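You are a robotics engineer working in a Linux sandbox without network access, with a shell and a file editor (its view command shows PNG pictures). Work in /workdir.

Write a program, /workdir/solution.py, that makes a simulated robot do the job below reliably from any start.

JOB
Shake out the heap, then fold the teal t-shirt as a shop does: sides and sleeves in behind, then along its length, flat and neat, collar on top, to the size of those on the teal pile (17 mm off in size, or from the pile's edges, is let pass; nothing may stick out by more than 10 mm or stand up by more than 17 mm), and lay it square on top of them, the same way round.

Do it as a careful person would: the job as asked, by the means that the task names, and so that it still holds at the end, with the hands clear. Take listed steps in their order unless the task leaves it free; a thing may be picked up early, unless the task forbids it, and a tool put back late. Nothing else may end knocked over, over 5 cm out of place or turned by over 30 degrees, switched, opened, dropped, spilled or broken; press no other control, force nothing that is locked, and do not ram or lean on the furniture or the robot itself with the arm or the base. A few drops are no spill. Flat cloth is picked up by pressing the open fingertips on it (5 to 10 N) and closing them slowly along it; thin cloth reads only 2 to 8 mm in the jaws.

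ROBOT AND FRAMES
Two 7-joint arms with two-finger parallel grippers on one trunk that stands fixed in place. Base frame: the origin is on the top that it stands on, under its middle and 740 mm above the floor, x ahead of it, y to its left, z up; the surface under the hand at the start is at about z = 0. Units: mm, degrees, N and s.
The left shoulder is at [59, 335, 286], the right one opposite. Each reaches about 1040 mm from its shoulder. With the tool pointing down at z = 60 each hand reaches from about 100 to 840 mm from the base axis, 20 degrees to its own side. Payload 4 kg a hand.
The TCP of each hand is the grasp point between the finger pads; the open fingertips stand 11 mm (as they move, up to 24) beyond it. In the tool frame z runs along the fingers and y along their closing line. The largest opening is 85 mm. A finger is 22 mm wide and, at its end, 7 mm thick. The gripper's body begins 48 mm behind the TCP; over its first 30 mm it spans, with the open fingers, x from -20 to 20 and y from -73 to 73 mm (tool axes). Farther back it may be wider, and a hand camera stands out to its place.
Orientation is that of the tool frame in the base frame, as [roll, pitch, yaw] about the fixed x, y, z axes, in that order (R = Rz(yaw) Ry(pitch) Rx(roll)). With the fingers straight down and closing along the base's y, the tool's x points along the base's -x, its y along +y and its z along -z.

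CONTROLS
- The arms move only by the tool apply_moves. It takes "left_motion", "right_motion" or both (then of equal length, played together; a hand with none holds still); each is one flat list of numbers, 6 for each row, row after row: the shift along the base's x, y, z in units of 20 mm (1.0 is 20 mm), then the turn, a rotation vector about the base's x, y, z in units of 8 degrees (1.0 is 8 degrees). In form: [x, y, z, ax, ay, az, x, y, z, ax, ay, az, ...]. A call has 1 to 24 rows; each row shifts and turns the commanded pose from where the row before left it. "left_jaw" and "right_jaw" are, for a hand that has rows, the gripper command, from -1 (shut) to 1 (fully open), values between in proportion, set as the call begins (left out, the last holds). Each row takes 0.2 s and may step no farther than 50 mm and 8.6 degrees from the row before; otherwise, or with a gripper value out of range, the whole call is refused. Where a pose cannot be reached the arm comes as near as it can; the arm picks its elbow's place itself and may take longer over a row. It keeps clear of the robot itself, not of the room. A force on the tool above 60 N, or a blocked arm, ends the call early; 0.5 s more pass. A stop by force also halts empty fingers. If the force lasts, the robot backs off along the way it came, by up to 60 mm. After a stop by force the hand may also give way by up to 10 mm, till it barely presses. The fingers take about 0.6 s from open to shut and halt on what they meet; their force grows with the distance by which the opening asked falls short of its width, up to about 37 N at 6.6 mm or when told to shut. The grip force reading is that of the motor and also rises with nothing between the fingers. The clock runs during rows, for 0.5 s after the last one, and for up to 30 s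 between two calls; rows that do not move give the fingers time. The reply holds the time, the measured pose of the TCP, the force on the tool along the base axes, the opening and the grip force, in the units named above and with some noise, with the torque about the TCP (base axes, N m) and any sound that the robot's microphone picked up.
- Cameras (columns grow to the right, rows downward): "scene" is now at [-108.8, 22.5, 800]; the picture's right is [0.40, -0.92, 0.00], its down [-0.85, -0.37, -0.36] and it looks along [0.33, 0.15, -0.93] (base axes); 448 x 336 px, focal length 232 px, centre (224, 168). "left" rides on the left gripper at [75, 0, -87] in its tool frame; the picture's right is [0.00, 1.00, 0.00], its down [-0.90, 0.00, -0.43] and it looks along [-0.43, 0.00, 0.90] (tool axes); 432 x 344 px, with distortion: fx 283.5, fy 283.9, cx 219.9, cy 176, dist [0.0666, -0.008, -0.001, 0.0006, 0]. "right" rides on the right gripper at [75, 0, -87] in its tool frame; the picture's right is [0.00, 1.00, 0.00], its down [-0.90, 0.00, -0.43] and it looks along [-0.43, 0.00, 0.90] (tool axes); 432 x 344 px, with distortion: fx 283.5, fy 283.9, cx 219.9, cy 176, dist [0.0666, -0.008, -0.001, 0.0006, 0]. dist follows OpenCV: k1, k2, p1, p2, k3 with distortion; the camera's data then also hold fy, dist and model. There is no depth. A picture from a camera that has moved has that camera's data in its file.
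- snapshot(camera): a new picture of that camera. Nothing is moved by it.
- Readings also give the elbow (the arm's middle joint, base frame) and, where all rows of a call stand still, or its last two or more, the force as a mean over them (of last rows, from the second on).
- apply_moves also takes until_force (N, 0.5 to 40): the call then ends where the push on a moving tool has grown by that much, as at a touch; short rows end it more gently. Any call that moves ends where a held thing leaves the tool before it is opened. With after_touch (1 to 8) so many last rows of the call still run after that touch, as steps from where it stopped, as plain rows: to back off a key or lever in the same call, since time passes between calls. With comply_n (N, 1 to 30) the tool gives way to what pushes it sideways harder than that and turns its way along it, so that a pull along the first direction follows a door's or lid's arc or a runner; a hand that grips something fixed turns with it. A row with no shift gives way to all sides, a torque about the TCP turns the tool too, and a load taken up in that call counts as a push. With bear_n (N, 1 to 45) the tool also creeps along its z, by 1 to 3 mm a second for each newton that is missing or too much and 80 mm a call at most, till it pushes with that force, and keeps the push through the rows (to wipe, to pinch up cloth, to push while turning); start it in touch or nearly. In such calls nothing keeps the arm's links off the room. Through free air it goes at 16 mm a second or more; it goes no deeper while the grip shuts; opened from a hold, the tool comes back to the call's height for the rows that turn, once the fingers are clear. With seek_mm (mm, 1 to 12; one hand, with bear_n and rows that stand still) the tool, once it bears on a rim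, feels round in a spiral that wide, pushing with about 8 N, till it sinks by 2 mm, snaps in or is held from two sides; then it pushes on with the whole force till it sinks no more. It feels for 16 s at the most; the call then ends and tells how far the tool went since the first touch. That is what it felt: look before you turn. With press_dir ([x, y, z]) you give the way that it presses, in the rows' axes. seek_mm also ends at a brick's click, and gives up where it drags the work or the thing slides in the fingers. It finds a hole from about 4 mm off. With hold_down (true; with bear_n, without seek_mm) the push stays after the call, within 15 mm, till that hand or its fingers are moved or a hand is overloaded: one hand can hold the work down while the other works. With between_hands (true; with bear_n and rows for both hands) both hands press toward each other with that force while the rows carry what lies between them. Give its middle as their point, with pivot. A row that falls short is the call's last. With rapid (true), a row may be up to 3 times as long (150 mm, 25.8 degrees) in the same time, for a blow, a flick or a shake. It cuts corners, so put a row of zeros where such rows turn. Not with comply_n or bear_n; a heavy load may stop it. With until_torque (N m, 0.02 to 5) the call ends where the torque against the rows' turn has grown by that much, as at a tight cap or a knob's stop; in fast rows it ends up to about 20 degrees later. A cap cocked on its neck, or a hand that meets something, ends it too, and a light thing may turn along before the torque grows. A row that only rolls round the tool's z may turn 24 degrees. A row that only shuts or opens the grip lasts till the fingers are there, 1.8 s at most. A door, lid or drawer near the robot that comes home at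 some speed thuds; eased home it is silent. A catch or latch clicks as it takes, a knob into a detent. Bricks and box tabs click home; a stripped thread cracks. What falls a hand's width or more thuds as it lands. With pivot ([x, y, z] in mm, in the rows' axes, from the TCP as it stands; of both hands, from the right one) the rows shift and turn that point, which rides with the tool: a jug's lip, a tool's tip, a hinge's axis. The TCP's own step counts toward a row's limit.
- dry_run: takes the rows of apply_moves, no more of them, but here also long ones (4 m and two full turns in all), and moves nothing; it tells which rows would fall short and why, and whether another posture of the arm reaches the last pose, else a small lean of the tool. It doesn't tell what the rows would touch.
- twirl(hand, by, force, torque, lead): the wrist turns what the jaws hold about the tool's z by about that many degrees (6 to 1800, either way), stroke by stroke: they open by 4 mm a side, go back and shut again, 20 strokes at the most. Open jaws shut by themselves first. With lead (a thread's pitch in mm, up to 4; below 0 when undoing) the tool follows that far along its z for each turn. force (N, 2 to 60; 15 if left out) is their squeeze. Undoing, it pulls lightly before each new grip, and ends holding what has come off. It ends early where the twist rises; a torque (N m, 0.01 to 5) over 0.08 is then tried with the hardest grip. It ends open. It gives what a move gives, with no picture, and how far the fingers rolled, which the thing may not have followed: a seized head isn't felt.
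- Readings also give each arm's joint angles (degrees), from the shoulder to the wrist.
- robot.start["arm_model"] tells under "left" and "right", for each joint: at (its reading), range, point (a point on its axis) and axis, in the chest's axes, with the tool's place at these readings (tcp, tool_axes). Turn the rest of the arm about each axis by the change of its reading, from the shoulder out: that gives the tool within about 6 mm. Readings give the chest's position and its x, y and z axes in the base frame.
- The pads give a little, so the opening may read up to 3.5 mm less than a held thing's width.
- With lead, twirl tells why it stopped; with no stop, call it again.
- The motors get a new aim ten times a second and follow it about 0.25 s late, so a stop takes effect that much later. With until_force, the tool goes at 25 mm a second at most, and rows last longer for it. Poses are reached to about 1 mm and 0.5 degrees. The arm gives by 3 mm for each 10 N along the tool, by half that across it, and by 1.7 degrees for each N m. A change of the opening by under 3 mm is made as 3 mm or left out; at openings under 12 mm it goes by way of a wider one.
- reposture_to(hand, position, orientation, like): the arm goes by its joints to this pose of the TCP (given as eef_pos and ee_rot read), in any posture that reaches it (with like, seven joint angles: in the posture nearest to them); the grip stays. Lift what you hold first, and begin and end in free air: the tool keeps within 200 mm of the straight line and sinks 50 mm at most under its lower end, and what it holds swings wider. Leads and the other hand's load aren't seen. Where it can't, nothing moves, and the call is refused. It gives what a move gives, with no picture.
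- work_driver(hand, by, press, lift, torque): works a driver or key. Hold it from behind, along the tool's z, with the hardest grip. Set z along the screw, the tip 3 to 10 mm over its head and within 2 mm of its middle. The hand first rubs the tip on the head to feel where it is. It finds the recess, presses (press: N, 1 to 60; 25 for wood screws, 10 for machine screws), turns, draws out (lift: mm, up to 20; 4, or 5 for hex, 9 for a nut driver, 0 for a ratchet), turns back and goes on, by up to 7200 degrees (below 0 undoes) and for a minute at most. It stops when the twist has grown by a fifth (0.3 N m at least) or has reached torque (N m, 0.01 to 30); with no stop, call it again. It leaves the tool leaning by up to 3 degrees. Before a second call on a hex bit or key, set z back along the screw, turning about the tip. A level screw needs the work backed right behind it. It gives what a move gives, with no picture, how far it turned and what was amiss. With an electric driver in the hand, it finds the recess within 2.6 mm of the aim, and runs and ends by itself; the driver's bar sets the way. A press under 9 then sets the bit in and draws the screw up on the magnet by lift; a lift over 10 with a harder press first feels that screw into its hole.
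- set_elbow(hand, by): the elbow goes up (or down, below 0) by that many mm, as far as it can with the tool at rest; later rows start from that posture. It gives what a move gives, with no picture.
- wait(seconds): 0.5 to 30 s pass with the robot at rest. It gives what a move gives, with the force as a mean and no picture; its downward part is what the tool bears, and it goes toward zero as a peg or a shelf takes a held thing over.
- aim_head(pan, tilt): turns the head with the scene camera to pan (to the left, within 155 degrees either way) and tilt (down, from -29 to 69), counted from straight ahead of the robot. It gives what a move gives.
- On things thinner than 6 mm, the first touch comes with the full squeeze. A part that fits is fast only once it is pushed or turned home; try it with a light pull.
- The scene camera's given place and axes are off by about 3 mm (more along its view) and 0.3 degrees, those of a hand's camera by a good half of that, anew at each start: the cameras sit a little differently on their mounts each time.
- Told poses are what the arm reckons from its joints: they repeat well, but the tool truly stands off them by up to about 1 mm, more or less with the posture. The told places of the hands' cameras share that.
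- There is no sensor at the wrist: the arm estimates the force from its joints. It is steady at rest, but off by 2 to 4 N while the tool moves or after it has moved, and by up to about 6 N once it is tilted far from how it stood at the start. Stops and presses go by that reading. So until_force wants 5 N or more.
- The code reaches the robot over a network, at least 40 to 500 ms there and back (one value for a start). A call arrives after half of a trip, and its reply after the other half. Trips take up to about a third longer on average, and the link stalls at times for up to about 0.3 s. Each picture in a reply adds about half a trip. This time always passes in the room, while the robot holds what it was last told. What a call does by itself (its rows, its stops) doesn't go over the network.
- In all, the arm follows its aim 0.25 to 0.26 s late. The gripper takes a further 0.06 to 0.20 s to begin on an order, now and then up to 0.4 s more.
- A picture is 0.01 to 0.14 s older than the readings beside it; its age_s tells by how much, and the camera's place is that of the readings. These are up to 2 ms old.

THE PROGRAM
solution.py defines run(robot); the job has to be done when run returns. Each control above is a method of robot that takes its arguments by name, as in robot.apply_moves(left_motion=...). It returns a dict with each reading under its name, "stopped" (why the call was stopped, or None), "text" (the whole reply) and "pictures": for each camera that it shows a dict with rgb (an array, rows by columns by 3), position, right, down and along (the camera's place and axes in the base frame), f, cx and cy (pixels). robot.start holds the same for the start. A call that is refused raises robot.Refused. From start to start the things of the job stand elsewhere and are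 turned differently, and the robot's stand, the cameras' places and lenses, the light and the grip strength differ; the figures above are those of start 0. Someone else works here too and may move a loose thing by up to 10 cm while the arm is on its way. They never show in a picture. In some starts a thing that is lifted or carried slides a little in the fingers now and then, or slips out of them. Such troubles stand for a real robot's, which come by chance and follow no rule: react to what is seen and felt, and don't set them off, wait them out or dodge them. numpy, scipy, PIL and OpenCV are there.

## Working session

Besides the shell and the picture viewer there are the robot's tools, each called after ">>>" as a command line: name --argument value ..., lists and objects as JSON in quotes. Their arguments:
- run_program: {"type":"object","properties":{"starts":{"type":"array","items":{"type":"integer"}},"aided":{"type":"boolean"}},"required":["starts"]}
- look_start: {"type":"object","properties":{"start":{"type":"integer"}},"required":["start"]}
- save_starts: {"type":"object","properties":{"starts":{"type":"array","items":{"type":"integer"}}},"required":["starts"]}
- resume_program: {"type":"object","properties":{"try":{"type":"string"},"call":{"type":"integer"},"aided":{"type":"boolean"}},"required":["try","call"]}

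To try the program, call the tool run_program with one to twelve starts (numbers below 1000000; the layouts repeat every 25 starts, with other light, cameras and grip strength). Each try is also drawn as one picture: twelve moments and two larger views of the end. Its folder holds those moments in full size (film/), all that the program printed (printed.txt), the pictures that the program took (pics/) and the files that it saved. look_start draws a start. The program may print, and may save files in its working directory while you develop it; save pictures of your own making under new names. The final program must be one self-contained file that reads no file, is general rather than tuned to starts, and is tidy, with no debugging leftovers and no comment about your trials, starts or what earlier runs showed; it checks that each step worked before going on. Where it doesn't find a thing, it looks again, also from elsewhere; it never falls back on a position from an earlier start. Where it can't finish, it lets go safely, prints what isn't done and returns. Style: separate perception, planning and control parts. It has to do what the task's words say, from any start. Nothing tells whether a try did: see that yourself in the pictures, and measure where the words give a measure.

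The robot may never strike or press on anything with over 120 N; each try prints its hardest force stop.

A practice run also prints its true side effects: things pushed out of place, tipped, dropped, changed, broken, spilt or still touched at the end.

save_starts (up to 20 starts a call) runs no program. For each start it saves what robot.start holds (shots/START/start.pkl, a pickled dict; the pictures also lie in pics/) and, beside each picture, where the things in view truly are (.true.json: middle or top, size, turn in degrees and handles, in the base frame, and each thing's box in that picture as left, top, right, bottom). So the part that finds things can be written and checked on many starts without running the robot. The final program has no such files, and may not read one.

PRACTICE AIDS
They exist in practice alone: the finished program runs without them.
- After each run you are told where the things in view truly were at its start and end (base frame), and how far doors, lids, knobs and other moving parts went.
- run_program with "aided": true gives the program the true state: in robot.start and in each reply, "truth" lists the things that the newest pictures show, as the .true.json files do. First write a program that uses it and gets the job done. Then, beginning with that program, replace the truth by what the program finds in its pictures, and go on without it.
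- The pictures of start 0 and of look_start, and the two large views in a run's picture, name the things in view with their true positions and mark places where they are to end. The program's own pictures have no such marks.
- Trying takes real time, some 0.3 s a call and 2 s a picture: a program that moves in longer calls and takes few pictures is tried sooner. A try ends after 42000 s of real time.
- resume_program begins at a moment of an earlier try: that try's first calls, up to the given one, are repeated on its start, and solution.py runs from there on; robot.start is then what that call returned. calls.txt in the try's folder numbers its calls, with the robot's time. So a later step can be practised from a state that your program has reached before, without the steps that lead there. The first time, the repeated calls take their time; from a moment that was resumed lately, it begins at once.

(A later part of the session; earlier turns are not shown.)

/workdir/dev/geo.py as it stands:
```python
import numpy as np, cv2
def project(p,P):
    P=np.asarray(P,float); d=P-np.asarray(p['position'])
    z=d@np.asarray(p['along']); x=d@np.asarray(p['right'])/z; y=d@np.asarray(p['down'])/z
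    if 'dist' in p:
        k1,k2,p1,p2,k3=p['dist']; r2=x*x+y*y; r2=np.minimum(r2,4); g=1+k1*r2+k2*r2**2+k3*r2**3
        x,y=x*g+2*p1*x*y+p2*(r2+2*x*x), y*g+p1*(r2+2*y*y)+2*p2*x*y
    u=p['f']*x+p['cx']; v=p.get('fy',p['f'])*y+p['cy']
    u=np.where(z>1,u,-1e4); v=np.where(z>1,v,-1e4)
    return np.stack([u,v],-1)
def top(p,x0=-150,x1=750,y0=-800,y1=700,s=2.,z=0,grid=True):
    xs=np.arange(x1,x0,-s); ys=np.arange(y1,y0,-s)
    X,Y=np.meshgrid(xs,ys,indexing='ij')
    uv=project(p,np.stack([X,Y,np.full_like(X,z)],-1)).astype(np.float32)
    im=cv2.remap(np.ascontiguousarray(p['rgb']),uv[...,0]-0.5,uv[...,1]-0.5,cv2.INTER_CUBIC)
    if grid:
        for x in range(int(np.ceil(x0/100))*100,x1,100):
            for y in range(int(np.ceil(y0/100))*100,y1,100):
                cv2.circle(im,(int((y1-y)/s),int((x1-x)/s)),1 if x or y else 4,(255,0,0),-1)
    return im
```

View /tmp/m.png

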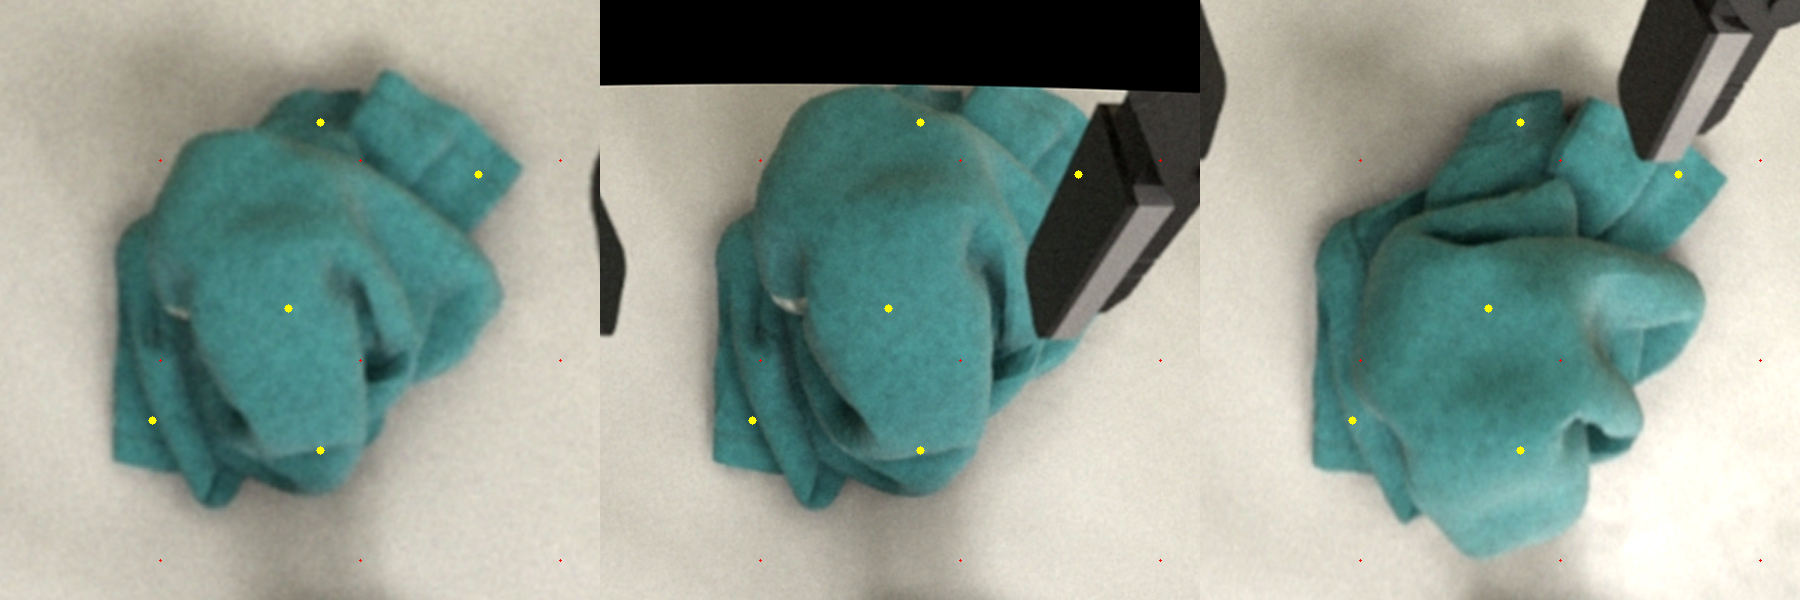

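```bash
cd /workdir; cat > dev/lib.py <<'E'
import numpy as np, cv2, time, pickle, os, sys
from scipy.spatial.transform import Rotation as Rot
DOWN=Rot.from_euler('xyz',[180,0,180],degrees=True)
HANDS=('left','right'); BASE={'left':np.array([60,330.]),'right':np.array([60,-330.])}; SIDE={'left':1,'right':-1}
def rot_of(p):
    """p = x,y,z,yaw,lx,ly ; (lx,ly): the way the fingers lean, degrees"""
    return Rot.from_rotvec([p[5],-p[4],0],degrees=True)*Rot.from_euler('z',p[3],degrees=True)*DOWN
def azim(h,xy): d=np.asarray(xy[:2])-BASE[h]; return np.degrees(np.arctan2(d[1],d[0]))
def legal(h,xy,yaw):
    a=azim(h,xy); return a+SIDE[h]*((SIDE[h]*(yaw-a))%360)
def P(x,y,z,yaw,lx=0,ly=0): return np.array([x,y,z,yaw,lx,ly],float)
def jaw(mm): return float(np.clip(mm/42.5-1,-1,1))
def tip(w): return 24-(57.15-np.sqrt(57.15**2-(w/2-5)**2))*13/14
class R:
    def __init__(s,robot):
        s.r=robot; s.last=robot.start; s.n=0; s.shots=[]; s.cmd={}
        for h in HANDS: s.sync(h,first=True)
    def pos(s,h): return np.array(s.last[h+'_eef_pos'],float)
    def sync(s,h,first=False):
        Rm=Rot.from_euler('xyz',s.last[h+'_ee_rot'],degrees=True); z=Rm.apply([0,0,1.])
        a=np.degrees(np.arccos(np.clip(-z[2],-1,1))); l=z[:2]/max(np.hypot(*z[:2]),1e-9)*a
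        yaw=(Rot.from_rotvec([l[1],-l[0],0],degrees=True).inv()*Rm*DOWN.inv()).as_rotvec(degrees=True)[2]
        p=s.pos(h); ref=azim(h,p)+SIDE[h]*(180-s.last[h+'_joint angles'][6]) if first else s.cmd[h][3]
        yaw=ref+(yaw-ref+180)%360-180
        F=np.array(s.last[h+'_force'])
        if np.linalg.norm(F)>4: p=p-0.15*F-0.15*z*(z@F)
        s.cmd[h]=np.r_[p,yaw,l]
    def call(s,name,**k):
        t=time.time(); rep=getattr(s.r,name)(**k)
        if 'left_eef_pos' in rep: s.last=rep
        s.n+=1; L=s.last
        f=lambda h:f"{np.round(L[h+'_eef_pos'],1).tolist()} F{np.round(L[h+'_force']).astype(int).tolist()} w{L[h+'_grip_width']} q7={L[h+'_joint angles'][6]:.0f}"
        if name!='snapshot': print(f"[{s.n}] {name[:5]} t={L['time']:.1f} real={time.time()-t:.0f} L{f('left')} | R{f('right')} {rep.get('stopped') or ''}",flush=True)
        extra=[l for l in rep.get('text','').split('\n') if not l.startswith(('time','left_','right_','chest','head','left joints','right joints','pictures'))]
        if extra and name!='snapshot': print('      !',extra)
        return rep
    def go(s,left=None,right=None,step=45,turn=8,hold=0,rapid=False,jaws=None,**k):
        if rapid: k['rapid']=True; step=max(step,100) if step==45 else step; turn=24
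        W={h:np.atleast_2d(np.array(w,float)) for h,w in(('left',left),('right',right)) if w is not None}
        m=len(next(iter(W.values()))); n=np.ones(m,int)
        for h,w in W.items():
            d=np.diff(np.vstack([s.cmd[h],w]),axis=0)
            n=np.maximum(n,np.ceil(np.maximum(np.linalg.norm(d[:,:3],axis=1)/step,(np.abs(d[:,3])+np.hypot(d[:,4],d[:,5]))/turn)-1e-6).astype(int))
        path={}
        for h,w in W.items():
            q=[s.cmd[h]]
            for t,c in zip(w,n): a=q[-1]; q+=[a+(t-a)*(i+1)/c for i in range(c)]
            path[h]=q+[q[-1]]*hold
        N=n.sum()+hold
        for h,mm in (jaws or {}).items(): k[h+'_jaw']=jaw(mm)
        for a in range(0,N,24):
            mo={}
            for h,q in path.items():
                q=q[a:a+25]
                mo[h+'_motion']=[float(v) for u,w in zip(q,q[1:]) for v in np.r_[(w-u)[:3]/20,(rot_of(w)*rot_of(u).inv()).as_rotvec(degrees=True)/8]]
                s.cmd[h]=q[-1].copy()
            rep=s.call('apply_moves',**mo,**k)
            if rep['stopped'] or 'bear_n' in k:
                for h in W: s.sync(h)
            if rep['stopped']: break
        for h in W:
            if np.linalg.norm(s.pos(h)-s.cmd[h][:3])>8: print('   OFF',h,s.cmd[h].round(),s.last[h+'_joint angles'])
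        return rep
    def grip(s,jaws,n=1,**k):
        return s.go(**{h:s.cmd[h] for h in jaws},hold=n-1,jaws=jaws,**k)
    def snap(s,cam,tag=''):
        rep=s.call('snapshot',camera=cam); p=rep['pictures'][cam]
        pickle.dump({'pic':p,'truth':rep.get('truth'),'state':{k:v for k,v in s.last.items() if k not in('pictures','text')}},open(f'snap_{len(s.shots):02d}_{cam}{tag}.pkl','wb')); s.shots.append(p)
        s.truth=rep.get('truth') or []
        for t in s.truth:
            if t.get('name')=='teal t-shirt': s.tee=t; print(f'   [{s.n}] snap{len(s.shots)-1}',cam,{k:t[k] for k in t if k not in('name','box','corners')})
        return p
def heap_frame(truth):
    t=[t for t in truth if t['name']=='teal t-shirt'][0]
    A=np.array([[155,20],[226,36],[293,-59],[170,104],[319,20.]]); B=np.array(t['own_corners']+[t['neck']])[:,:2]
    a=(A-A.mean(0))@[1,1j]; b=(B-B.mean(0))@[1,1j]; w=(b*a.conj()).sum(); w/=abs(w)
    def f(x,y): c=(complex(x,y)-complex(*A.mean(0)))*w+complex(*B.mean(0)); return c.real,c.imag
    return f,np.degrees(np.angle(w))
def which():
    return int(os.getcwd().split('start')[-1].split('_')[0])
E
cat > dev/e3.py <<'E'
def run(robot):
    r=R(robot); st=which(); f,a=heap_frame(robot.start['truth']); print(time.time())
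    # left point, yaw, right point, yaw, opening, hold yaws
    V={2:((175,112),90,(300,-55),-35,35,(0,0)),
       5:((215,112),90,(322,-32),-35,35,(0,0)),
       11:((212,112),0,(318,-36),-125,40,(90,-90)),
       10:((212,104),0,(314,-38),-125,30,(90,-90))}[st]
    L=P(*f(*V[0]),130,V[1]+a); Rr=P(*f(*V[2]),130,V[3]+a); w=V[4]
    L[3]=legal('left',L,L[3]); Rr[3]=legal('right',Rr,Rr[3]); print(L,Rr,r.cmd)
    r.go(left=L,right=Rr,rapid=True,jaws={'left':w,'right':w})
    r.snap('left'); r.snap('right')
    dz=lambda p,z:np.r_[p[:2],z,p[3:]]
    z=tip(w)+2-2.2
    r.go(left=[dz(L,45),dz(L,z+6),dz(L,z)],right=[dz(Rr,45),dz(Rr,z+6),dz(Rr,z)])
    r.grip({'left':0,'right':0},2)
    c=(L[1]+Rr[1])/2
    yl,yr=V[5]
    r.go(left=[dz(L,100),P(330,c+110,420,yl)],right=[dz(Rr,100),P(330,c-110,420,yr)])
    half=200 if st==2 else 150
    r.go(left=P(400,c+half,430,yl),right=P(400,c-half,430,yr))
    r.snap('scene')
    W=lambda x,z,y,s:P(x,c+s*half,z,y)
    sh=[(400,520),(400,520),(400,400),(400,400),(400,520),(400,520),(400,400),(400,400)]
    r.go(left=[W(x,z,yl,1) for x,z in sh],right=[W(x,z,yr,-1) for x,z in sh],rapid=True,step=130)
    r.snap('scene')
    lay=[(540,360),(530,300),(215,45),(185,30)]
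    r.go(left=[W(x,z,yl,1) for x,z in lay],right=[W(x,z,yr,-1) for x,z in lay],step=35)
    r.grip({'left':50,'right':50},1)
    r.go(left=[W(185,120,yl,1),P(300,c+120,400,yl)],right=[W(185,120,yr,-1),P(300,c-200,400,yr)],rapid=True)
    r.go(left=P(360,c+30,420,yl,-25*np.cos(np.radians(yl)),-25*np.sin(np.radians(yl))),right=P(300,c-300,400,yr),rapid=True,jaws={'left':85,'right':85})
    r.snap('left'); r.snap('right'); r.snap('scene')
    r.call('wait',seconds=2); r.call('wait',seconds=2); print(time.time())
E
cat dev/lib.py dev/e3.py > solution.py
```

```text
(no output)
```

>>> run_program --starts '[2,5,11,10]' --aided true

```text
start 2: the program ran to its end; ended at 41 s after 19 calls; force stops 0; side effects: none; picture: runs/005_start2/film.png
truly, at the start (base frame, mm): teal t-shirt middle [233.0, 33.0, 32.0], its own corners (two of the hem, then the upper outer ends) [[155.0, 20.0, 1.0], [226.0, 36.0, 1.0], [293.0, -59.0, 1.0], [170.0, 104.0, 1.0]], the middle of its top edge [319.0, 20.0, 5.0], 21% lying open; folded teal t-shirt middle [278.0, 344.0, 52.0], turned -95.0 degrees; folded teal t-shirt middle [289.0, 338.0, 31.0], turned -94.0 degrees; folded teal t-shirt middle [283.0, 342.0, 10.0], turned -97.0 degrees
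truly, at the end (base frame, mm): teal t-shirt middle [356.0, -179.0, 25.0], its own corners (two of the hem, then the upper outer ends) [[276.0, -125.0, 2.0], [351.0, -147.0, 41.0], [216.0, -151.0, 8.0], [336.0, -215.0, 4.0]], the middle of its top edge [408.0, -126.0, 35.0], 20% lying open
, 161.0]}
[11] apply t=27.9 real=87 L[248.0, 227.9, 72.8] F[1, 0, 0] w0.0 q7=84 | R[242.0, -171.9, 67.4] F[1, 0, -1] w5.5 q7=133 
      ! ['left hand out of reach, approached as far as the arm can: row 18 (row 18: joint 4 at its end (1 is at the shoulder); short by 10.0 mm and 0.0 degrees)']
   OFF left [185. 228.  30.   0.   0.   0.] [-16.9, 32.9, -61.7, 145.1, 60.6, 33.3, 83.6]
   OFF right [ 185. -172.   30.    0.    0.    0.] [36.9, 21.3, -4.7, 142.2, 5.9, 16.6, 133.0]
[12] apply t=29.2 real=24 L[248.2, 227.8, 72.8] F[0, -1, 0] w50.5 q7=84 | R[242.3, -171.7, 67.5] F[1, 0, -1] w50.5 q7=133 
   OFF left [185. 228.  30.   0.   0.   0.] [-16.8, 32.9, -61.6, 145.0, 60.5, 33.3, 83.6]
   OFF right [ 185. -172.   30.    0.    0.    0.] [36.8, 21.3, -4.8, 142.2, 5.9, 16.6, 133.0]
[13] apply t=31.8 real=15 L[363.6, 146.8, 443.0] F[-1, 0, -1] w50.5 q7=122 | R[357.1, -171.6, 437.1] F[1, 0, 0] w50.5 q7=152 
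   OFF left [300. 148. 400.   0.   0.   0.] [-23.8, 24.6, -89.2, 73.6, 25.5, 104.5, 121.5]
   OFF right [ 300. -172.  400.    0.    0.    0.] [24.5, 3.4, -3.5, 79.1, 0.1, 97.3, 151.9]
[14] apply t=34.6 real=4 L[395.8, 98.6, 453.4] F[0, 0, 1] w85.2 q7=130 | R[356.8, -271.6, 436.9] F[0, -1, -1] w85.2 q7=169 
      ! ['left hand out of reach, approached as far as the arm can: row 2 (row 2: joint 6 at its end (1 is at the shoulder); short by 51.0 mm and 12.0 degrees)']
   OFF left [360.  58. 420.   0. -25.   0.] [5.5, 29.9, -52.9, 50.8, 13.8, 117.1, 129.7]
   OFF right [ 300. -272.  400.    0.    0.    0.] [15.3, -1.4, 4.4, 84.1, -0.1, 97.3, 169.0]
   [15] snap4 left {'centre': [356.0, -179.0, 25.0], 'top_z': 63.0, 'own_corners': [[276.0, -125.0, 2.0], [351.0, -147.0, 41.0], [216.0, -151.0, 8.0], [336.0, -215.0, 4.0]], 'lies_open': 0.2, 'neck': [408.0, -126.0, 35.0]}
   [16] snap5 right {'centre': [356.0, -179.0, 25.0], 'top_z': 63.0, 'own_corners': [[276.0, -125.0, 2.0], [351.0, -147.0, 41.0], [216.0, -151.0, 8.0], [336.0, -215.0, 4.0]], 'lies_open': 0.2, 'neck': [408.0, -126.0, 35.0]}
   [17] snap6 scene {'centre': [356.0, -179.0, 25.0], 'top_z': 63.0, 'own_corners': [[276.0, -125.0, 2.0], [351.0, -147.0, 41.0], [216.0, -151.0, 8.0], [336.0, -215.0, 4.0]], 'lies_open': 0.2, 'neck': [408.0, -126.0, 35.0]}
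[18] wait t=37.9 real=4 L[395.9, 98.6, 453.3] F[0, 0, 1] w85.2 q7=130 | R[356.9, -271.2, 436.9] F[1, -1, 0] w85.2 q7=169 
[19] wait t=40.6 real=4 L[395.9, 98.6, 453.3] F[0, 0, 1] w85.2 q7=130 | R[356.9, -271.2, 436.9] F[1, -1, -1] w85.2 q7=169 
1798741026.0413444

start 5: the program ran to its end; ended at 47 s after 19 calls; force stops 0; side effects: none; picture: runs/005_start5/film.png
truly, at the start (base frame, mm): teal t-shirt middle [219.0, 62.0, 32.0], its own corners (two of the hem, then the upper outer ends) [[140.0, 71.0, 1.0], [213.0, 66.0, 1.0], [250.0, -44.0, 1.0], [178.0, 147.0, 1.0]], the middle of its top edge [297.0, 24.0, 5.0], 21% lying open; folded teal t-shirt middle [255.0, 320.0, 52.0], turned -85.0 degrees; folded teal t-shirt middle [268.0, 323.0, 31.0], turned -84.0 degrees; yellow duster middle [440.0, -420.0, 20.0], its own corners [[502.0, -412.0, 1.0], [578.0, -475.0, 17.0], [341.0, -525.0, 2.0], [389.0, -329.0, 1.0]], 27% lying open; folded teal t-shirt middle [261.0, 326.0, 10.0], turned -87.0 degrees
truly, at the end (base frame, mm): teal t-shirt middle [295.0, 78.0, 9.0], its own corners (two of the hem, then the upper outer ends) [[497.0, 208.0, 2.0], [461.0, -96.0, 2.0], [234.0, -134.0, 19.0], [269.0, 205.0, 26.0]], the middle of its top edge [307.0, 103.0, 6.0], 66% lying open; yellow duster middle [440.0, -420.0, 20.0], its own corners [[502.0, -412.0, 1.0], [578.0, -475.0, 17.0], [341.0, -525.0, 2.0], [389.0, -329.0, 1.0]], 27% lying open
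 0.14, 'neck': [373.0, 99.0, 262.0]}
[11] apply t=32.4 real=94 L[240.7, 207.6, 66.0] F[2, 1, 0] w4.5 q7=78 | R[217.1, -92.5, 45.5] F[-1, 2, -2] w3.2 q7=111 
      ! ['left hand out of reach, approached as far as the arm can: row 19 (row 19: joint 4 at its end (1 is at the shoulder); short by 33.0 mm and 0.0 degrees)']
   OFF left [185. 208.  30.   0.   0.   0.] [-7.3, 32.3, -55.9, 144.9, 61.2, 30.4, 78.4]
   OFF right [185. -92.  30.   0.   0.   0.] [51.3, 28.5, -6.8, 135.5, 11.9, 16.8, 111.3]
[12] apply t=33.9 real=31 L[240.7, 207.3, 66.1] F[2, 1, 0] w50.6 q7=78 | R[217.1, -92.4, 45.5] F[-2, 2, -2] w49.9 q7=111 
   OFF left [185. 208.  30.   0.   0.   0.] [-7.2, 32.2, -55.9, 144.9, 61.2, 30.3, 78.4]
   OFF right [185. -92.  30.   0.   0.   0.] [51.2, 28.5, -6.8, 135.5, 11.8, 16.8, 111.3]
[13] apply t=36.8 real=23 L[355.7, 177.3, 435.8] F[2, 2, 0] w50.6 q7=123 | R[331.5, -142.9, 415.1] F[-1, 1, -1] w49.9 q7=145 
   OFF left [300. 178. 400.   0.   0.   0.] [-34.1, 25.0, -96.7, 78.3, 25.4, 103.5, 123.0]
   OFF right [ 300. -142.  400.    0.    0.    0.] [27.9, 2.4, -7.0, 84.2, 0.4, 93.4, 145.1]
[14] apply t=39.6 real=4 L[394.3, 120.4, 448.5] F[0, 1, -2] w85.1 q7=134 | R[332.1, -242.7, 415.2] F[-1, 0, -2] w84.8 q7=162 
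      ! ['left hand out of reach, approached as far as the arm can: row 2 (row 2: joint 6 at its end (1 is at the shoulder); short by 40.0 mm and 9.0 degrees)']
   OFF left [360.  88. 420.   0. -25.   0.] [3.9, 28.3, -47.1, 53.0, 9.6, 117.3, 134.3]
   OFF right [ 300. -242.  400.    0.    0.    0.] [19.2, -3.9, 1.5, 90.5, 0.1, 93.4, 162.2]
   [15] snap4 left {'centre': [295.0, 78.0, 9.0], 'top_z': 45.0, 'own_corners': [[497.0, 208.0, 2.0], [461.0, -96.0, 2.0], [234.0, -134.0, 19.0], [269.0, 205.0, 26.0]], 'lies_open': 0.66, 'neck': [307.0, 103.0, 6.0]}
   [16] snap5 right {'centre': [295.0, 78.0, 9.0], 'top_z': 45.0, 'own_corners': [[497.0, 208.0, 2.0], [461.0, -96.0, 2.0], [234.0, -134.0, 19.0], [269.0, 205.0, 26.0]], 'lies_open': 0.66, 'neck': [307.0, 103.0, 6.0]}
   [17] snap6 scene {'centre': [295.0, 78.0, 9.0], 'top_z': 45.0, 'own_corners': [[497.0, 208.0, 2.0], [461.0, -96.0, 2.0], [234.0, -134.0, 19.0], [269.0, 205.0, 26.0]], 'lies_open': 0.66, 'neck': [307.0, 103.0, 6.0]}
[18] wait t=44.3 real=4 L[394.3, 120.4, 448.5] F[0, 1, -2] w85.1 q7=134 | R[332.1, -242.2, 415.1] F[-1, 0, -2] w84.8 q7=162 
[19] wait t=47.3 real=4 L[394.3, 120.4, 448.5] F[0, 1, -2] w85.1 q7=134 | R[332.1, -242.2, 415.1] F[-1, 0, -2] w84.8 q7=162 
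1798741158.0941732

start 11: the program ran to its end; ended at 34 s after 19 calls; force stops 0; side effects: none; picture: runs/005_start11/film.png
truly, at the start (base frame, mm): teal t-shirt middle [245.0, 50.0, 32.0], its own corners (two of the hem, then the upper outer ends) [[167.0, 41.0, 1.0], [239.0, 53.0, 1.0], [300.0, -45.0, 1.0], [186.0, 124.0, 1.0]], the middle of its top edge [331.0, 32.0, 5.0], 20% lying open; folded teal t-shirt middle [286.0, 342.0, 52.0], turned -112.0 degrees; folded teal t-shirt middle [293.0, 336.0, 31.0], turned -110.0 degrees; folded teal t-shirt middle [289.0, 346.0, 10.0], turned -113.0 degrees
truly, at the end (base frame, mm): teal t-shirt middle [321.0, 62.0, 12.0], its own corners (two of the hem, then the upper outer ends) [[499.0, 178.0, 2.0], [488.0, -94.0, 5.0], [240.0, -133.0, 13.0], [212.0, 175.0, 1.0]], the middle of its top edge [328.0, 94.0, 19.0], 60% lying open; yellow duster middle [440.0, -420.0, 20.0], its own corners [[502.0, -412.0, 1.0], [578.0, -475.0, 17.0], [341.0, -525.0, 2.0], [389.0, -329.0, 1.0]], 27% lying open
q7=55 
   [10] snap3 scene {'centre': [400.0, 68.0, 271.0], 'top_z': 394.0, 'own_corners': [[351.0, 174.0, 86.0], [396.0, -88.0, 85.0], [417.0, -122.0, 370.0], [365.0, 183.0, 364.0]], 'lies_open': 0.17, 'neck': [427.0, 106.0, 274.0]}
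[11] apply t=23.2 real=96 L[240.0, 203.1, 66.5] F[0, -2, 2] w4.0 q7=6 | R[216.0, -96.9, 46.1] F[1, 0, 0] w2.9 q7=34 
      ! ['left hand out of reach, approached as far as the arm can: row 19 (row 19: joint 4 at its end (1 is at the shoulder); short by 33.0 mm and 0.0 degrees)']
   OFF left [185. 203.  30.  90.   0.   0.] [6.6, 24.8, -36.3, 145.0, 45.8, 20.3, 5.7]
   OFF right [185. -97.  30. -90.   0.   0.] [55.7, 27.8, -0.3, 136.5, 0.3, 15.8, 33.5]
[12] apply t=24.3 real=20 L[240.1, 203.1, 66.5] F[0, -2, 3] w50.0 q7=6 | R[216.1, -97.4, 46.0] F[2, 0, -1] w50.7 q7=34 
   OFF left [185. 203.  30.  90.   0.   0.] [6.6, 24.8, -36.3, 145.0, 45.9, 20.3, 5.7]
   OFF right [185. -97.  30. -90.   0.   0.] [55.5, 27.8, -0.4, 136.6, 0.3, 15.8, 33.6]
[13] apply t=27.0 real=19 L[355.1, 173.1, 436.1] F[0, -3, 1] w50.0 q7=52 | R[330.9, -147.1, 415.8] F[0, 0, -1] w50.7 q7=56 
   OFF left [300. 173. 400.  90.   0.   0.] [-29.2, 10.0, -69.0, 78.4, 9.5, 97.8, 51.8]
   OFF right [ 300. -147.  400.  -90.    0.    0.] [39.7, 1.7, 6.3, 84.9, -0.3, 93.5, 56.3]
[14] apply t=28.7 real=3 L[415.5, 83.0, 456.2] F[1, 0, -1] w84.7 q7=52 | R[331.6, -246.2, 416.0] F[1, 0, 1] w85.1 q7=72 
   OFF left [360.  83. 420.  90.  -0. -25.] [-29.8, 20.2, -72.0, 73.4, -0.2, 84.3, 51.5]
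   OFF right [ 300. -247.  400.  -90.    0.    0.] [31.8, -4.4, 13.5, 90.7, 1.0, 93.8, 71.5]
   [15] snap4 left {'centre': [321.0, 62.0, 12.0], 'top_z': 48.0, 'own_corners': [[499.0, 178.0, 2.0], [488.0, -94.0, 5.0], [240.0, -133.0, 13.0], [212.0, 175.0, 1.0]], 'lies_open': 0.6, 'neck': [328.0, 94.0, 19.0]}
   [16] snap5 right {'centre': [321.0, 62.0, 12.0], 'top_z': 48.0, 'own_corners': [[499.0, 178.0, 2.0], [488.0, -94.0, 5.0], [240.0, -133.0, 13.0], [212.0, 175.0, 1.0]], 'lies_open': 0.6, 'neck': [328.0, 94.0, 19.0]}
   [17] snap6 scene {'centre': [321.0, 62.0, 12.0], 'top_z': 48.0, 'own_corners': [[499.0, 178.0, 2.0], [488.0, -94.0, 5.0], [240.0, -133.0, 13.0], [212.0, 175.0, 1.0]], 'lies_open': 0.6, 'neck': [328.0, 94.0, 19.0]}
[18] wait t=31.6 real=4 L[415.5, 83.0, 456.2] F[1, 0, -1] w84.7 q7=52 | R[331.6, -246.3, 416.0] F[1, 0, 1] w85.1 q7=72 
[19] wait t=34.1 real=5 L[415.5, 83.0, 456.2] F[1, 0, -1] w84.7 q7=52 | R[331.6, -246.3, 416.0] F[1, 0, 1] w85.1 q7=72 
1798741004.8463953

start 10: the program ran to its end; ended at 35 s after 19 calls; force stops 0; side effects: none; picture: runs/005_start10/film.png
truly, at the start (base frame, mm): teal t-shirt middle [221.0, 47.0, 32.0], its own corners (two of the hem, then the upper outer ends) [[144.0, 27.0, 1.0], [214.0, 49.0, 1.0], [288.0, -41.0, 1.0], [153.0, 112.0, 1.0]], the middle of its top edge [308.0, 40.0, 5.0], 21% lying open; folded teal t-shirt middle [294.0, 278.0, 52.0], turned -114.0 degrees; folded teal t-shirt middle [301.0, 274.0, 31.0], turned -113.0 degrees; yellow duster middle [440.0, -420.0, 20.0], its own corners [[502.0, -412.0, 1.0], [578.0, -475.0, 17.0], [341.0, -525.0, 2.0], [389.0, -329.0, 1.0]], 27% lying open; folded teal t-shirt middle [297.0, 283.0, 10.0], turned -116.0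 degrees
truly, at the end (base frame, mm): teal t-shirt middle [323.0, 63.0, 13.0], its own corners (two of the hem, then the upper outer ends) [[489.0, 198.0, 2.0], [457.0, -91.0, 2.0], [237.0, -125.0, 18.0], [300.0, 186.0, 5.0]], the middle of its top edge [331.0, 96.0, 18.0], 55% lying open; yellow duster middle [440.0, -420.0, 20.0], its own corners [[502.0, -412.0, 1.0], [578.0, -475.0, 17.0], [341.0, -525.0, 2.0], [389.0, -329.0, 1.0]], 27% lying open
ene {'centre': [398.0, 68.0, 266.0], 'top_z': 392.0, 'own_corners': [[360.0, 196.0, 97.0], [393.0, -83.0, 77.0], [420.0, -112.0, 375.0], [374.0, 187.0, 306.0]], 'lies_open': 0.19, 'neck': [424.0, 98.0, 261.0]}
[11] apply t=23.4 real=106 L[237.0, 198.1, 63.8] F[1, 3, 1] w3.2 q7=-2 | R[216.1, -101.3, 45.4] F[2, 0, 2] w2.4 q7=54 
      ! ['left hand out of reach, approached as far as the arm can: row 19 (row 19: joint 4 at its end (1 is at the shoulder); short by 28.0 mm and 0.0 degrees)']
   OFF left [185. 199.  30.  90.   0.   0.] [4.6, 27.3, -41.4, 144.8, 51.9, 22.6, -2.5]
   OFF right [ 185. -101.   30.  -90.    0.    0.] [63.4, 27.6, 10.4, 137.8, -18.3, 15.6, 53.7]
[12] apply t=24.6 real=23 L[236.9, 198.1, 63.8] F[1, 3, 1] w50.0 q7=-2 | R[216.4, -101.7, 45.8] F[0, -1, 0] w50.3 q7=54 
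   OFF left [185. 199.  30.  90.   0.   0.] [4.7, 27.3, -41.4, 144.8, 51.9, 22.6, -2.5]
   OFF right [ 185. -101.   30.  -90.    0.    0.] [63.2, 27.5, 10.4, 137.8, -18.3, 15.7, 53.7]
[13] apply t=27.4 real=22 L[352.0, 168.4, 433.7] F[-1, 3, 0] w50.0 q7=43 | R[331.0, -151.5, 415.6] F[0, -1, 1] w50.3 q7=58 
   OFF left [300. 169. 400.  90.   0.   0.] [-33.5, 15.9, -83.2, 78.7, 15.9, 99.1, 43.0]
   OFF right [ 300. -151.  400.  -90.    0.    0.] [62.7, 0.6, 30.5, 86.1, -0.5, 93.3, 57.7]
[14] apply t=29.3 real=3 L[412.5, 78.8, 454.4] F[0, 1, 2] w84.8 q7=44 | R[331.6, -250.2, 415.5] F[0, -1, 1] w85.2 q7=68 
   OFF left [360.  79. 420.  90.  -0. -25.] [-32.5, 25.4, -84.4, 74.4, 8.7, 83.5, 43.6]
   OFF right [ 300. -251.  400.  -90.    0.    0.] [61.4, -7.0, 39.3, 91.7, 4.2, 93.7, 68.0]
   [15] snap4 left {'centre': [323.0, 63.0, 13.0], 'top_z': 74.0, 'own_corners': [[489.0, 198.0, 2.0], [457.0, -91.0, 2.0], [237.0, -125.0, 18.0], [300.0, 186.0, 5.0]], 'lies_open': 0.55, 'neck': [331.0, 96.0, 18.0]}
   [16] snap5 right {'centre': [323.0, 63.0, 13.0], 'top_z': 74.0, 'own_corners': [[489.0, 198.0, 2.0], [457.0, -91.0, 2.0], [237.0, -125.0, 18.0], [300.0, 186.0, 5.0]], 'lies_open': 0.55, 'neck': [331.0, 96.0, 18.0]}
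   [17] snap6 scene {'centre': [323.0, 63.0, 13.0], 'top_z': 74.0, 'own_corners': [[489.0, 198.0, 2.0], [457.0, -91.0, 2.0], [237.0, -125.0, 18.0], [300.0, 186.0, 5.0]], 'lies_open': 0.55, 'neck': [331.0, 96.0, 18.0]}
[18] wait t=32.3 real=3 L[412.5, 78.7, 454.4] F[0, 1, 2] w84.8 q7=44 | R[331.6, -250.2, 415.5] F[0, -1, 1] w85.2 q7=68 
[19] wait t=34.9 real=4 L[412.5, 78.7, 454.4] F[0, 1, 2] w84.8 q7=44 | R[331.6, -250.3, 415.5] F[0, 0, 1] w85.2 q7=68 
1798741040.8167565
```

```bash
cd /workdir; for s in 2 5 11 10; do echo == $s; grep -v snap runs/005_start$s/printed.txt | head -10 | cut -c1-200; done
cat > dev/show.py <<'E'
import sys,glob,pickle,numpy as np
from PIL import Image,ImageDraw
# usage: show.py scale cols dir:sel dir:sel ...
sc=float(sys.argv[1]); c=int(sys.argv[2]); ims=[]
for a in sys.argv[3:]:
    d,_,sel=a.partition(':'); fs=sorted(glob.glob('/workdir/runs/'+d+'/snap_*.pkl'))
    if sel: fs=[fs[int(i)] for i in sel.split(',') if int(i)<len(fs)]
    for f in fs:
        a=pickle.load(open(f,'rb'))['pic']['rgb']; a=np.clip(a*(200/np.percentile(a,97)),0,255).astype(np.uint8)
        m=Image.fromarray(a); m=m.resize((int(m.width*sc),int(m.height*sc)),Image.LANCZOS)
        ImageDraw.Draw(m).text((4,4),d+' '+f.split('/')[-1][5:-4],fill=(255,0,0)); ims.append(m)
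w,h=int(440*sc),int(344*sc); c=min(c,len(ims))
W=Image.new('RGB',(w*c,h*((len(ims)+c-1)//c)))
for i,m in enumerate(ims): W.paste(m,(w*(i%c),h*(i//c)))
W.save('/tmp/m.png')
E
python3 dev/show.py 1 4 005_start2:0,1,2,6 005_start5:0,2,4,6 005_start11:1,2,4,6 005_start10:0,2,4,6
```

```text
== 2
1798740482.1829123
[175. 112. 130.  90.   0.   0.] [300. -55. 130. -35.   0.   0.] {'left': array([502.7, 374.5, 350. , 360. ,   0. ,  -0. ]), 'right': array([371.4, -58.8, 327.7,   0. ,  -0. ,   0. ])}
[1] apply t=4.5 real=6 L[175.4, 111.9, 130.2] F[0, 1, 1] w35.5 q7=9 | R[300.4, -55.1, 129.8] F[1, -2, 2] w34.8 q7=93 
[4] apply t=7.2 real=45 L[176.5, 112.6, 26.7] F[1, 1, 10] w35.5 q7=-18 | R[300.9, -54.9, 25.4] F[0, -2, 8] w35.2 q7=92 
[5] apply t=13.0 real=168 L[177.1, 112.0, 28.0] F[3, 1, 15] w8.5 q7=-18 | R[301.7, -54.1, 26.5] F[1, -2, 10] w6.0 q7=92 
[6] apply t=14.4 real=36 L[180.9, 113.6, 112.0] F[0, 0, 1] w0.0 q7=7 | R[302.1, -56.0, 112.3] F[0, -1, -1] w5.5 q7=94 stopped in row 3 (left hand): the held thing left the tool; the commanded pose is 
      ! ['stopped in row 3 (left hand): the held thing left the tool; the commanded pose is now the measured one']
[7] apply t=18.7 real=78 L[399.4, 227.5, 429.5] F[0, 0, 0] w0.0 q7=151 | R[399.7, -171.6, 429.2] F[1, 0, -1] w5.5 q7=154 
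[9] apply t=23.1 real=63 L[398.4, 227.7, 399.6] F[0, 0, 1] w0.0 q7=143 | R[400.2, -172.1, 400.3] F[0, 0, -1] w5.5 q7=154 
[11] apply t=27.9 real=87 L[248.0, 227.9, 72.8] F[1, 0, 0] w0.0 q7=84 | R[242.0, -171.9, 67.4] F[1, 0, -1] w5.5 q7=133 
== 5
1798740482.183055
[223.66970383 141.98228456 130.          73.49461373   0.
   0.        ] [285.34936896 -26.48319828 130.         -51.50538627   0.
   0.        ] {'left': array([ 4.76000000e+02,  3.56200000e+02,  3.36300000e+02,  3.60000000e+02,
        2.00000000e-01, -7.04121648e-15]), 'right': array([ 4.3590000e+02, -1.4380000e+02,  2.7950000e+02,  0.0000000e+00,
       -1.2246468e-17,  1.0000000e-01])}
[1] apply t=4.2 real=7 L[223.0, 141.5, 130.0] F[0, 2, -1] w34.9 q7=12 | R[286.1, -26.6, 129.2] F[0, 0, -1] w35.5 q7=60 
[4] apply t=7.2 real=34 L[222.7, 142.2, 26.8] F[3, 2, 16] w35.8 q7=-20 | R[286.0, -25.9, 25.8] F[-1, 0, 9] w35.8 q7=53 
[5] apply t=13.4 real=203 L[222.0, 141.5, 28.1] F[0, 2, 21] w5.8 q7=-18 | R[285.3, -25.8, 27.0] F[-3, 0, 13] w3.5 q7=53 
[6] apply t=17.2 real=89 L[330.2, 167.6, 419.6] F[0, 1, -2] w4.5 q7=98 | R[330.5, -52.8, 419.5] F[-1, 0, -2] w3.2 q7=125 
== 11
1798740482.186138
[228.7529937  129.78103622 130.          -3.08369172   0.
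   0.        ] [ 326.63790815  -23.70689009  130.         -128.08369172    0.
    0.        ] {'left': array([ 4.133e+02,  2.010e+02,  3.509e+02, -1.000e-01,  0.000e+00,
        0.000e+00]), 'right': array([ 4.5160000e+02, -8.5900000e+01,  3.2760000e+02,  0.0000000e+00,
        1.2246468e-17,  1.0000000e-01])}
[1] apply t=3.2 real=4 L[229.6, 129.5, 130.0] F[-1, -2, -1] w40.5 q7=112 | R[327.0, -23.4, 130.4] F[1, 0, -1] w40.5 q7=46 
[4] apply t=4.8 real=33 L[229.1, 127.5, 26.3] F[0, -3, 13] w42.0 q7=88 | R[327.0, -22.9, 25.8] F[-2, -2, 10] w41.2 q7=57 
[5] apply t=6.3 real=50 L[230.3, 127.2, 28.3] F[0, -5, 18] w4.8 q7=89 | R[327.4, -21.9, 27.4] F[-1, 0, 13] w2.9 q7=56 
[6] apply t=10.6 real=143 L[328.9, 163.1, 420.4] F[-1, -2, -2] w4.0 q7=58 | R[330.2, -56.9, 420.4] F[0, 0, 0] w2.9 q7=62 
== 10
1798740482.1878333
[194.69012364 115.36782993 130.           4.4355719    0.
   0.        ] [ 307.36662673  -18.31839093  130.         -120.5644281     0.
    0.        ] {'left': array([ 4.12200000e+02,  2.05300000e+02,  3.63400000e+02, -1.00000000e-01,
        9.99998477e-02, -1.74532837e-04]), 'right': array([ 4.32200000e+02, -1.57400000e+02,  2.92300000e+02, -1.74533147e-04,
        1.99999797e-01, -1.00000203e-01])}
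[1] apply t=2.6 real=4 L[193.6, 115.3, 130.6] F[-1, 2, 0] w29.6 q7=87 | R[307.3, -18.2, 129.5] F[2, 0, 1] w29.9 q7=39 
[4] apply t=4.3 real=36 L[194.3, 112.6, 28.8] F[2, -2, 16] w31.6 q7=55 | R[307.4, -17.1, 27.8] F[-1, 0, 14] w30.4 q7=50 
[5] apply t=6.5 real=75 L[193.8, 114.6, 29.3] F[1, 2, 20] w3.2 q7=55 | R[308.1, -16.6, 28.2] F[-1, 0, 14] w2.7 q7=50 
[6] apply t=10.0 real=114 L[329.6, 158.2, 420.4] F[-2, 2, -1] w3.2 q7=55 | R[330.1, -61.2, 419.6] F[-1, -1, 0] w2.4 q7=55 
```

View /tmp/m.png

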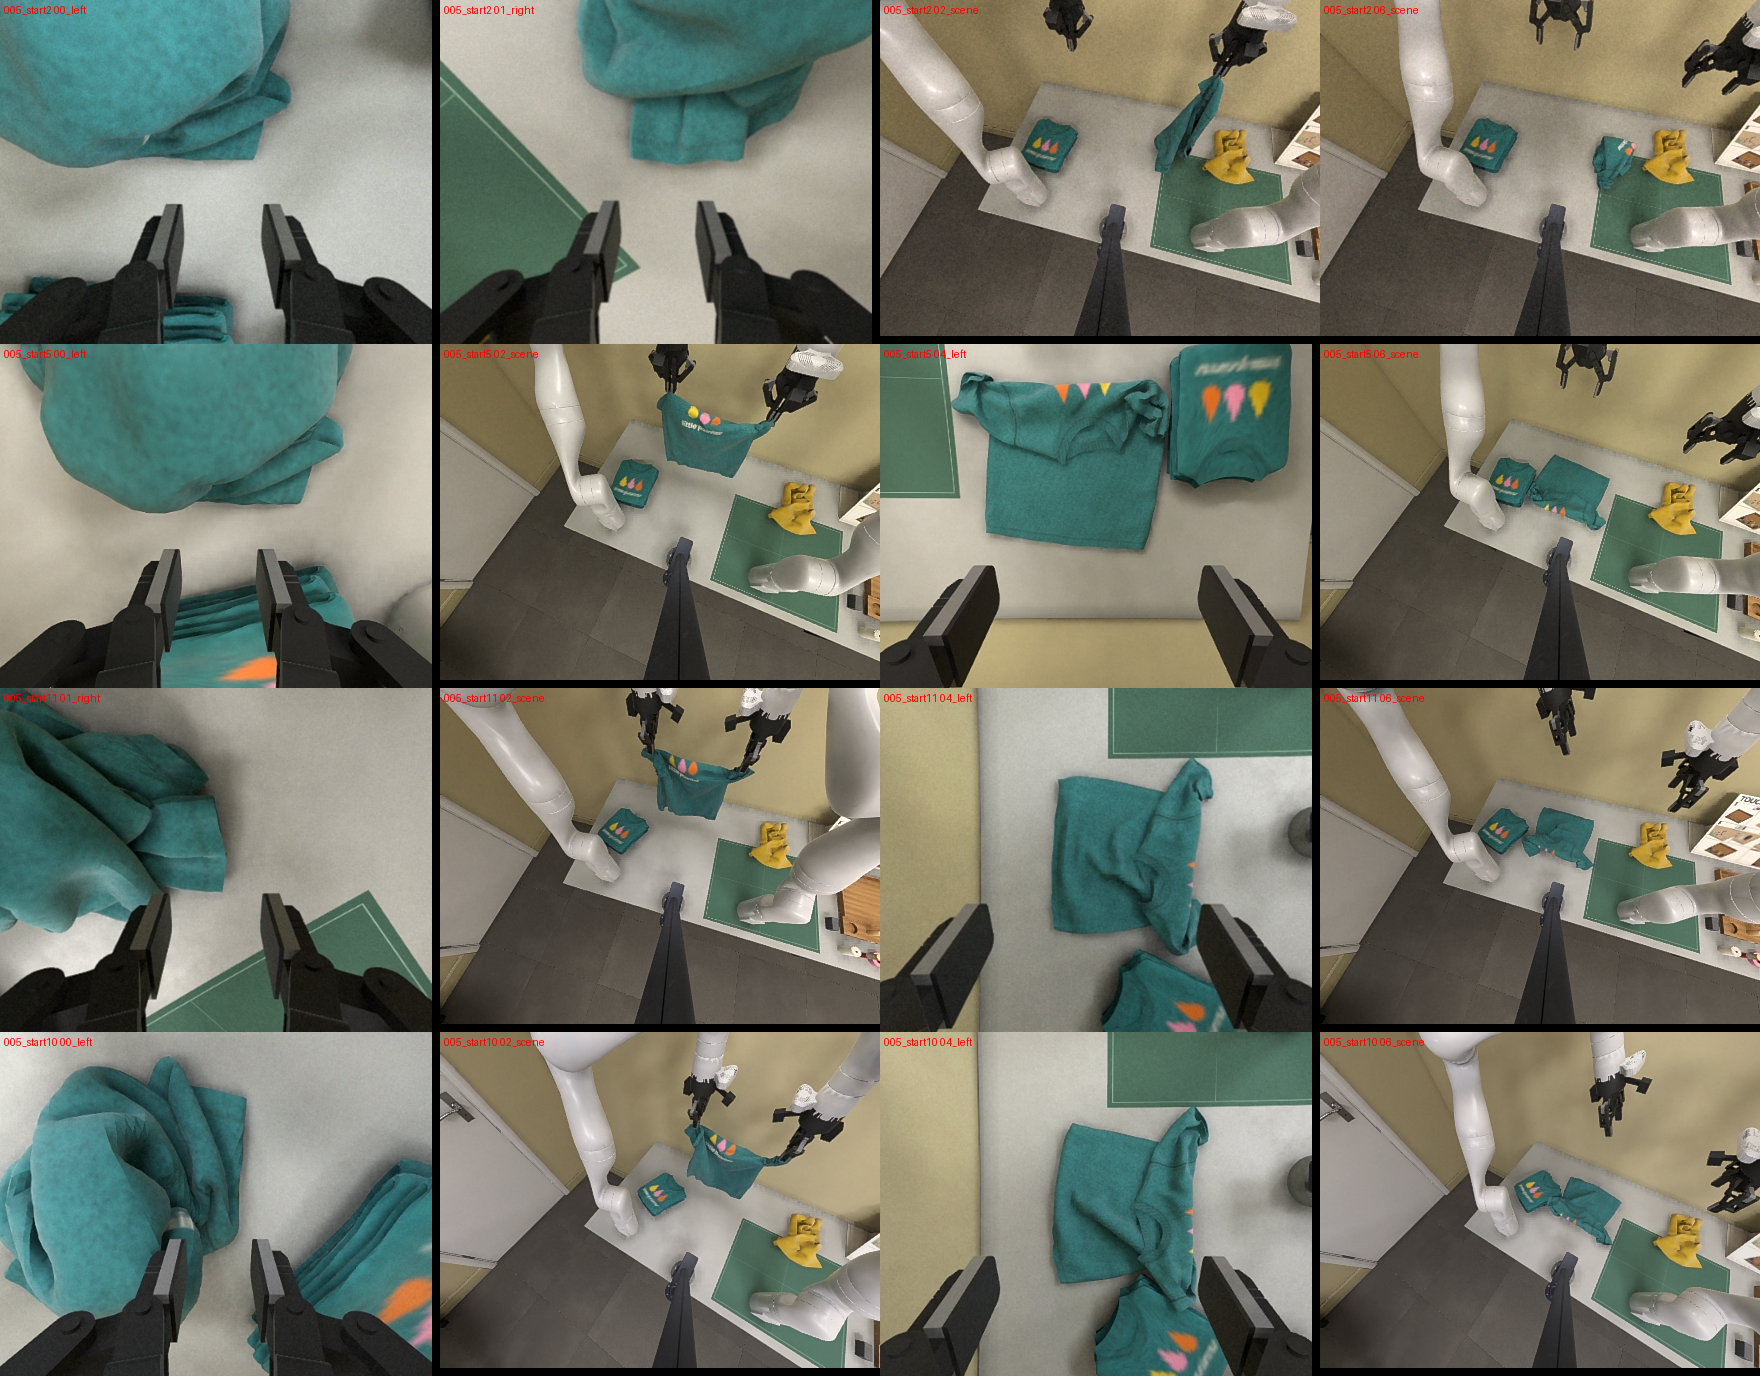

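```bash
cd /workdir; cat > dev/tops.py <<'E'
import sys,glob,pickle,numpy as np,cv2
sys.path.insert(0,'/workdir/dev')
from geo import *
from PIL import Image,ImageDraw
# usage: tops.py mm_per_px cols halfx halfy z dir:sel ...
s=float(sys.argv[1]); c=int(sys.argv[2]); hx=int(sys.argv[3]); hy=int(sys.argv[4]); z=float(sys.argv[5]); ims=[]
for a in sys.argv[6:]:
    d,_,sel=a.partition(':'); fs=sorted(glob.glob('/workdir/runs/'+d+'/snap_*.pkl'))
    if sel: fs=[fs[int(i)] for i in sel.split(',') if -len(fs)<=int(i)<len(fs)]
    for f in fs:
        D=pickle.load(open(f,'rb')); p=D['pic']
        t=[t for t in (D['truth'] or []) if t['name']=='teal t-shirt']
        if t: cx,cy=[int(round(v/10)*10) for v in t[0]['centre'][:2]]
        else: o=np.array(p['position']); v=np.array(p['along']); cx,cy=[int(round(q/10)*10) for q in (o-v*(o[2]-z)/v[2])[:2]]
        im=top(p,cx-hx,cx+hx,cy-hy,cy+hy,s,z); im=np.clip(im*(215/np.percentile(p['rgb'],97)),0,255).astype(np.uint8)
        if t:
            for q in t[0]['own_corners']+[t[0]['neck']]: cv2.circle(im,(int((cy+hy-q[1])/s),int((cx+hx-q[0])/s)),2,(255,255,0),-1)
        m=Image.fromarray(im); ImageDraw.Draw(m).text((4,4),f"{d} {f.split('/')[-1][5:-4]} c=({cx},{cy}) top={t[0]['top_z'] if t else ''}",fill=(255,0,0)); ims.append(m)
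w,h=ims[0].size; c=min(c,len(ims))
W=Image.new('RGB',(w*c,h*((len(ims)+c-1)//c)))
for i,m in enumerate(ims): W.paste(m,(w*(i%c),h*(i//c)))
W.save('/tmp/m.png')
E
python3 dev/tops.py 0.8 3 220 250 2 005_start5:4 005_start11:4 005_start10:4
```

```text
(no output)
```

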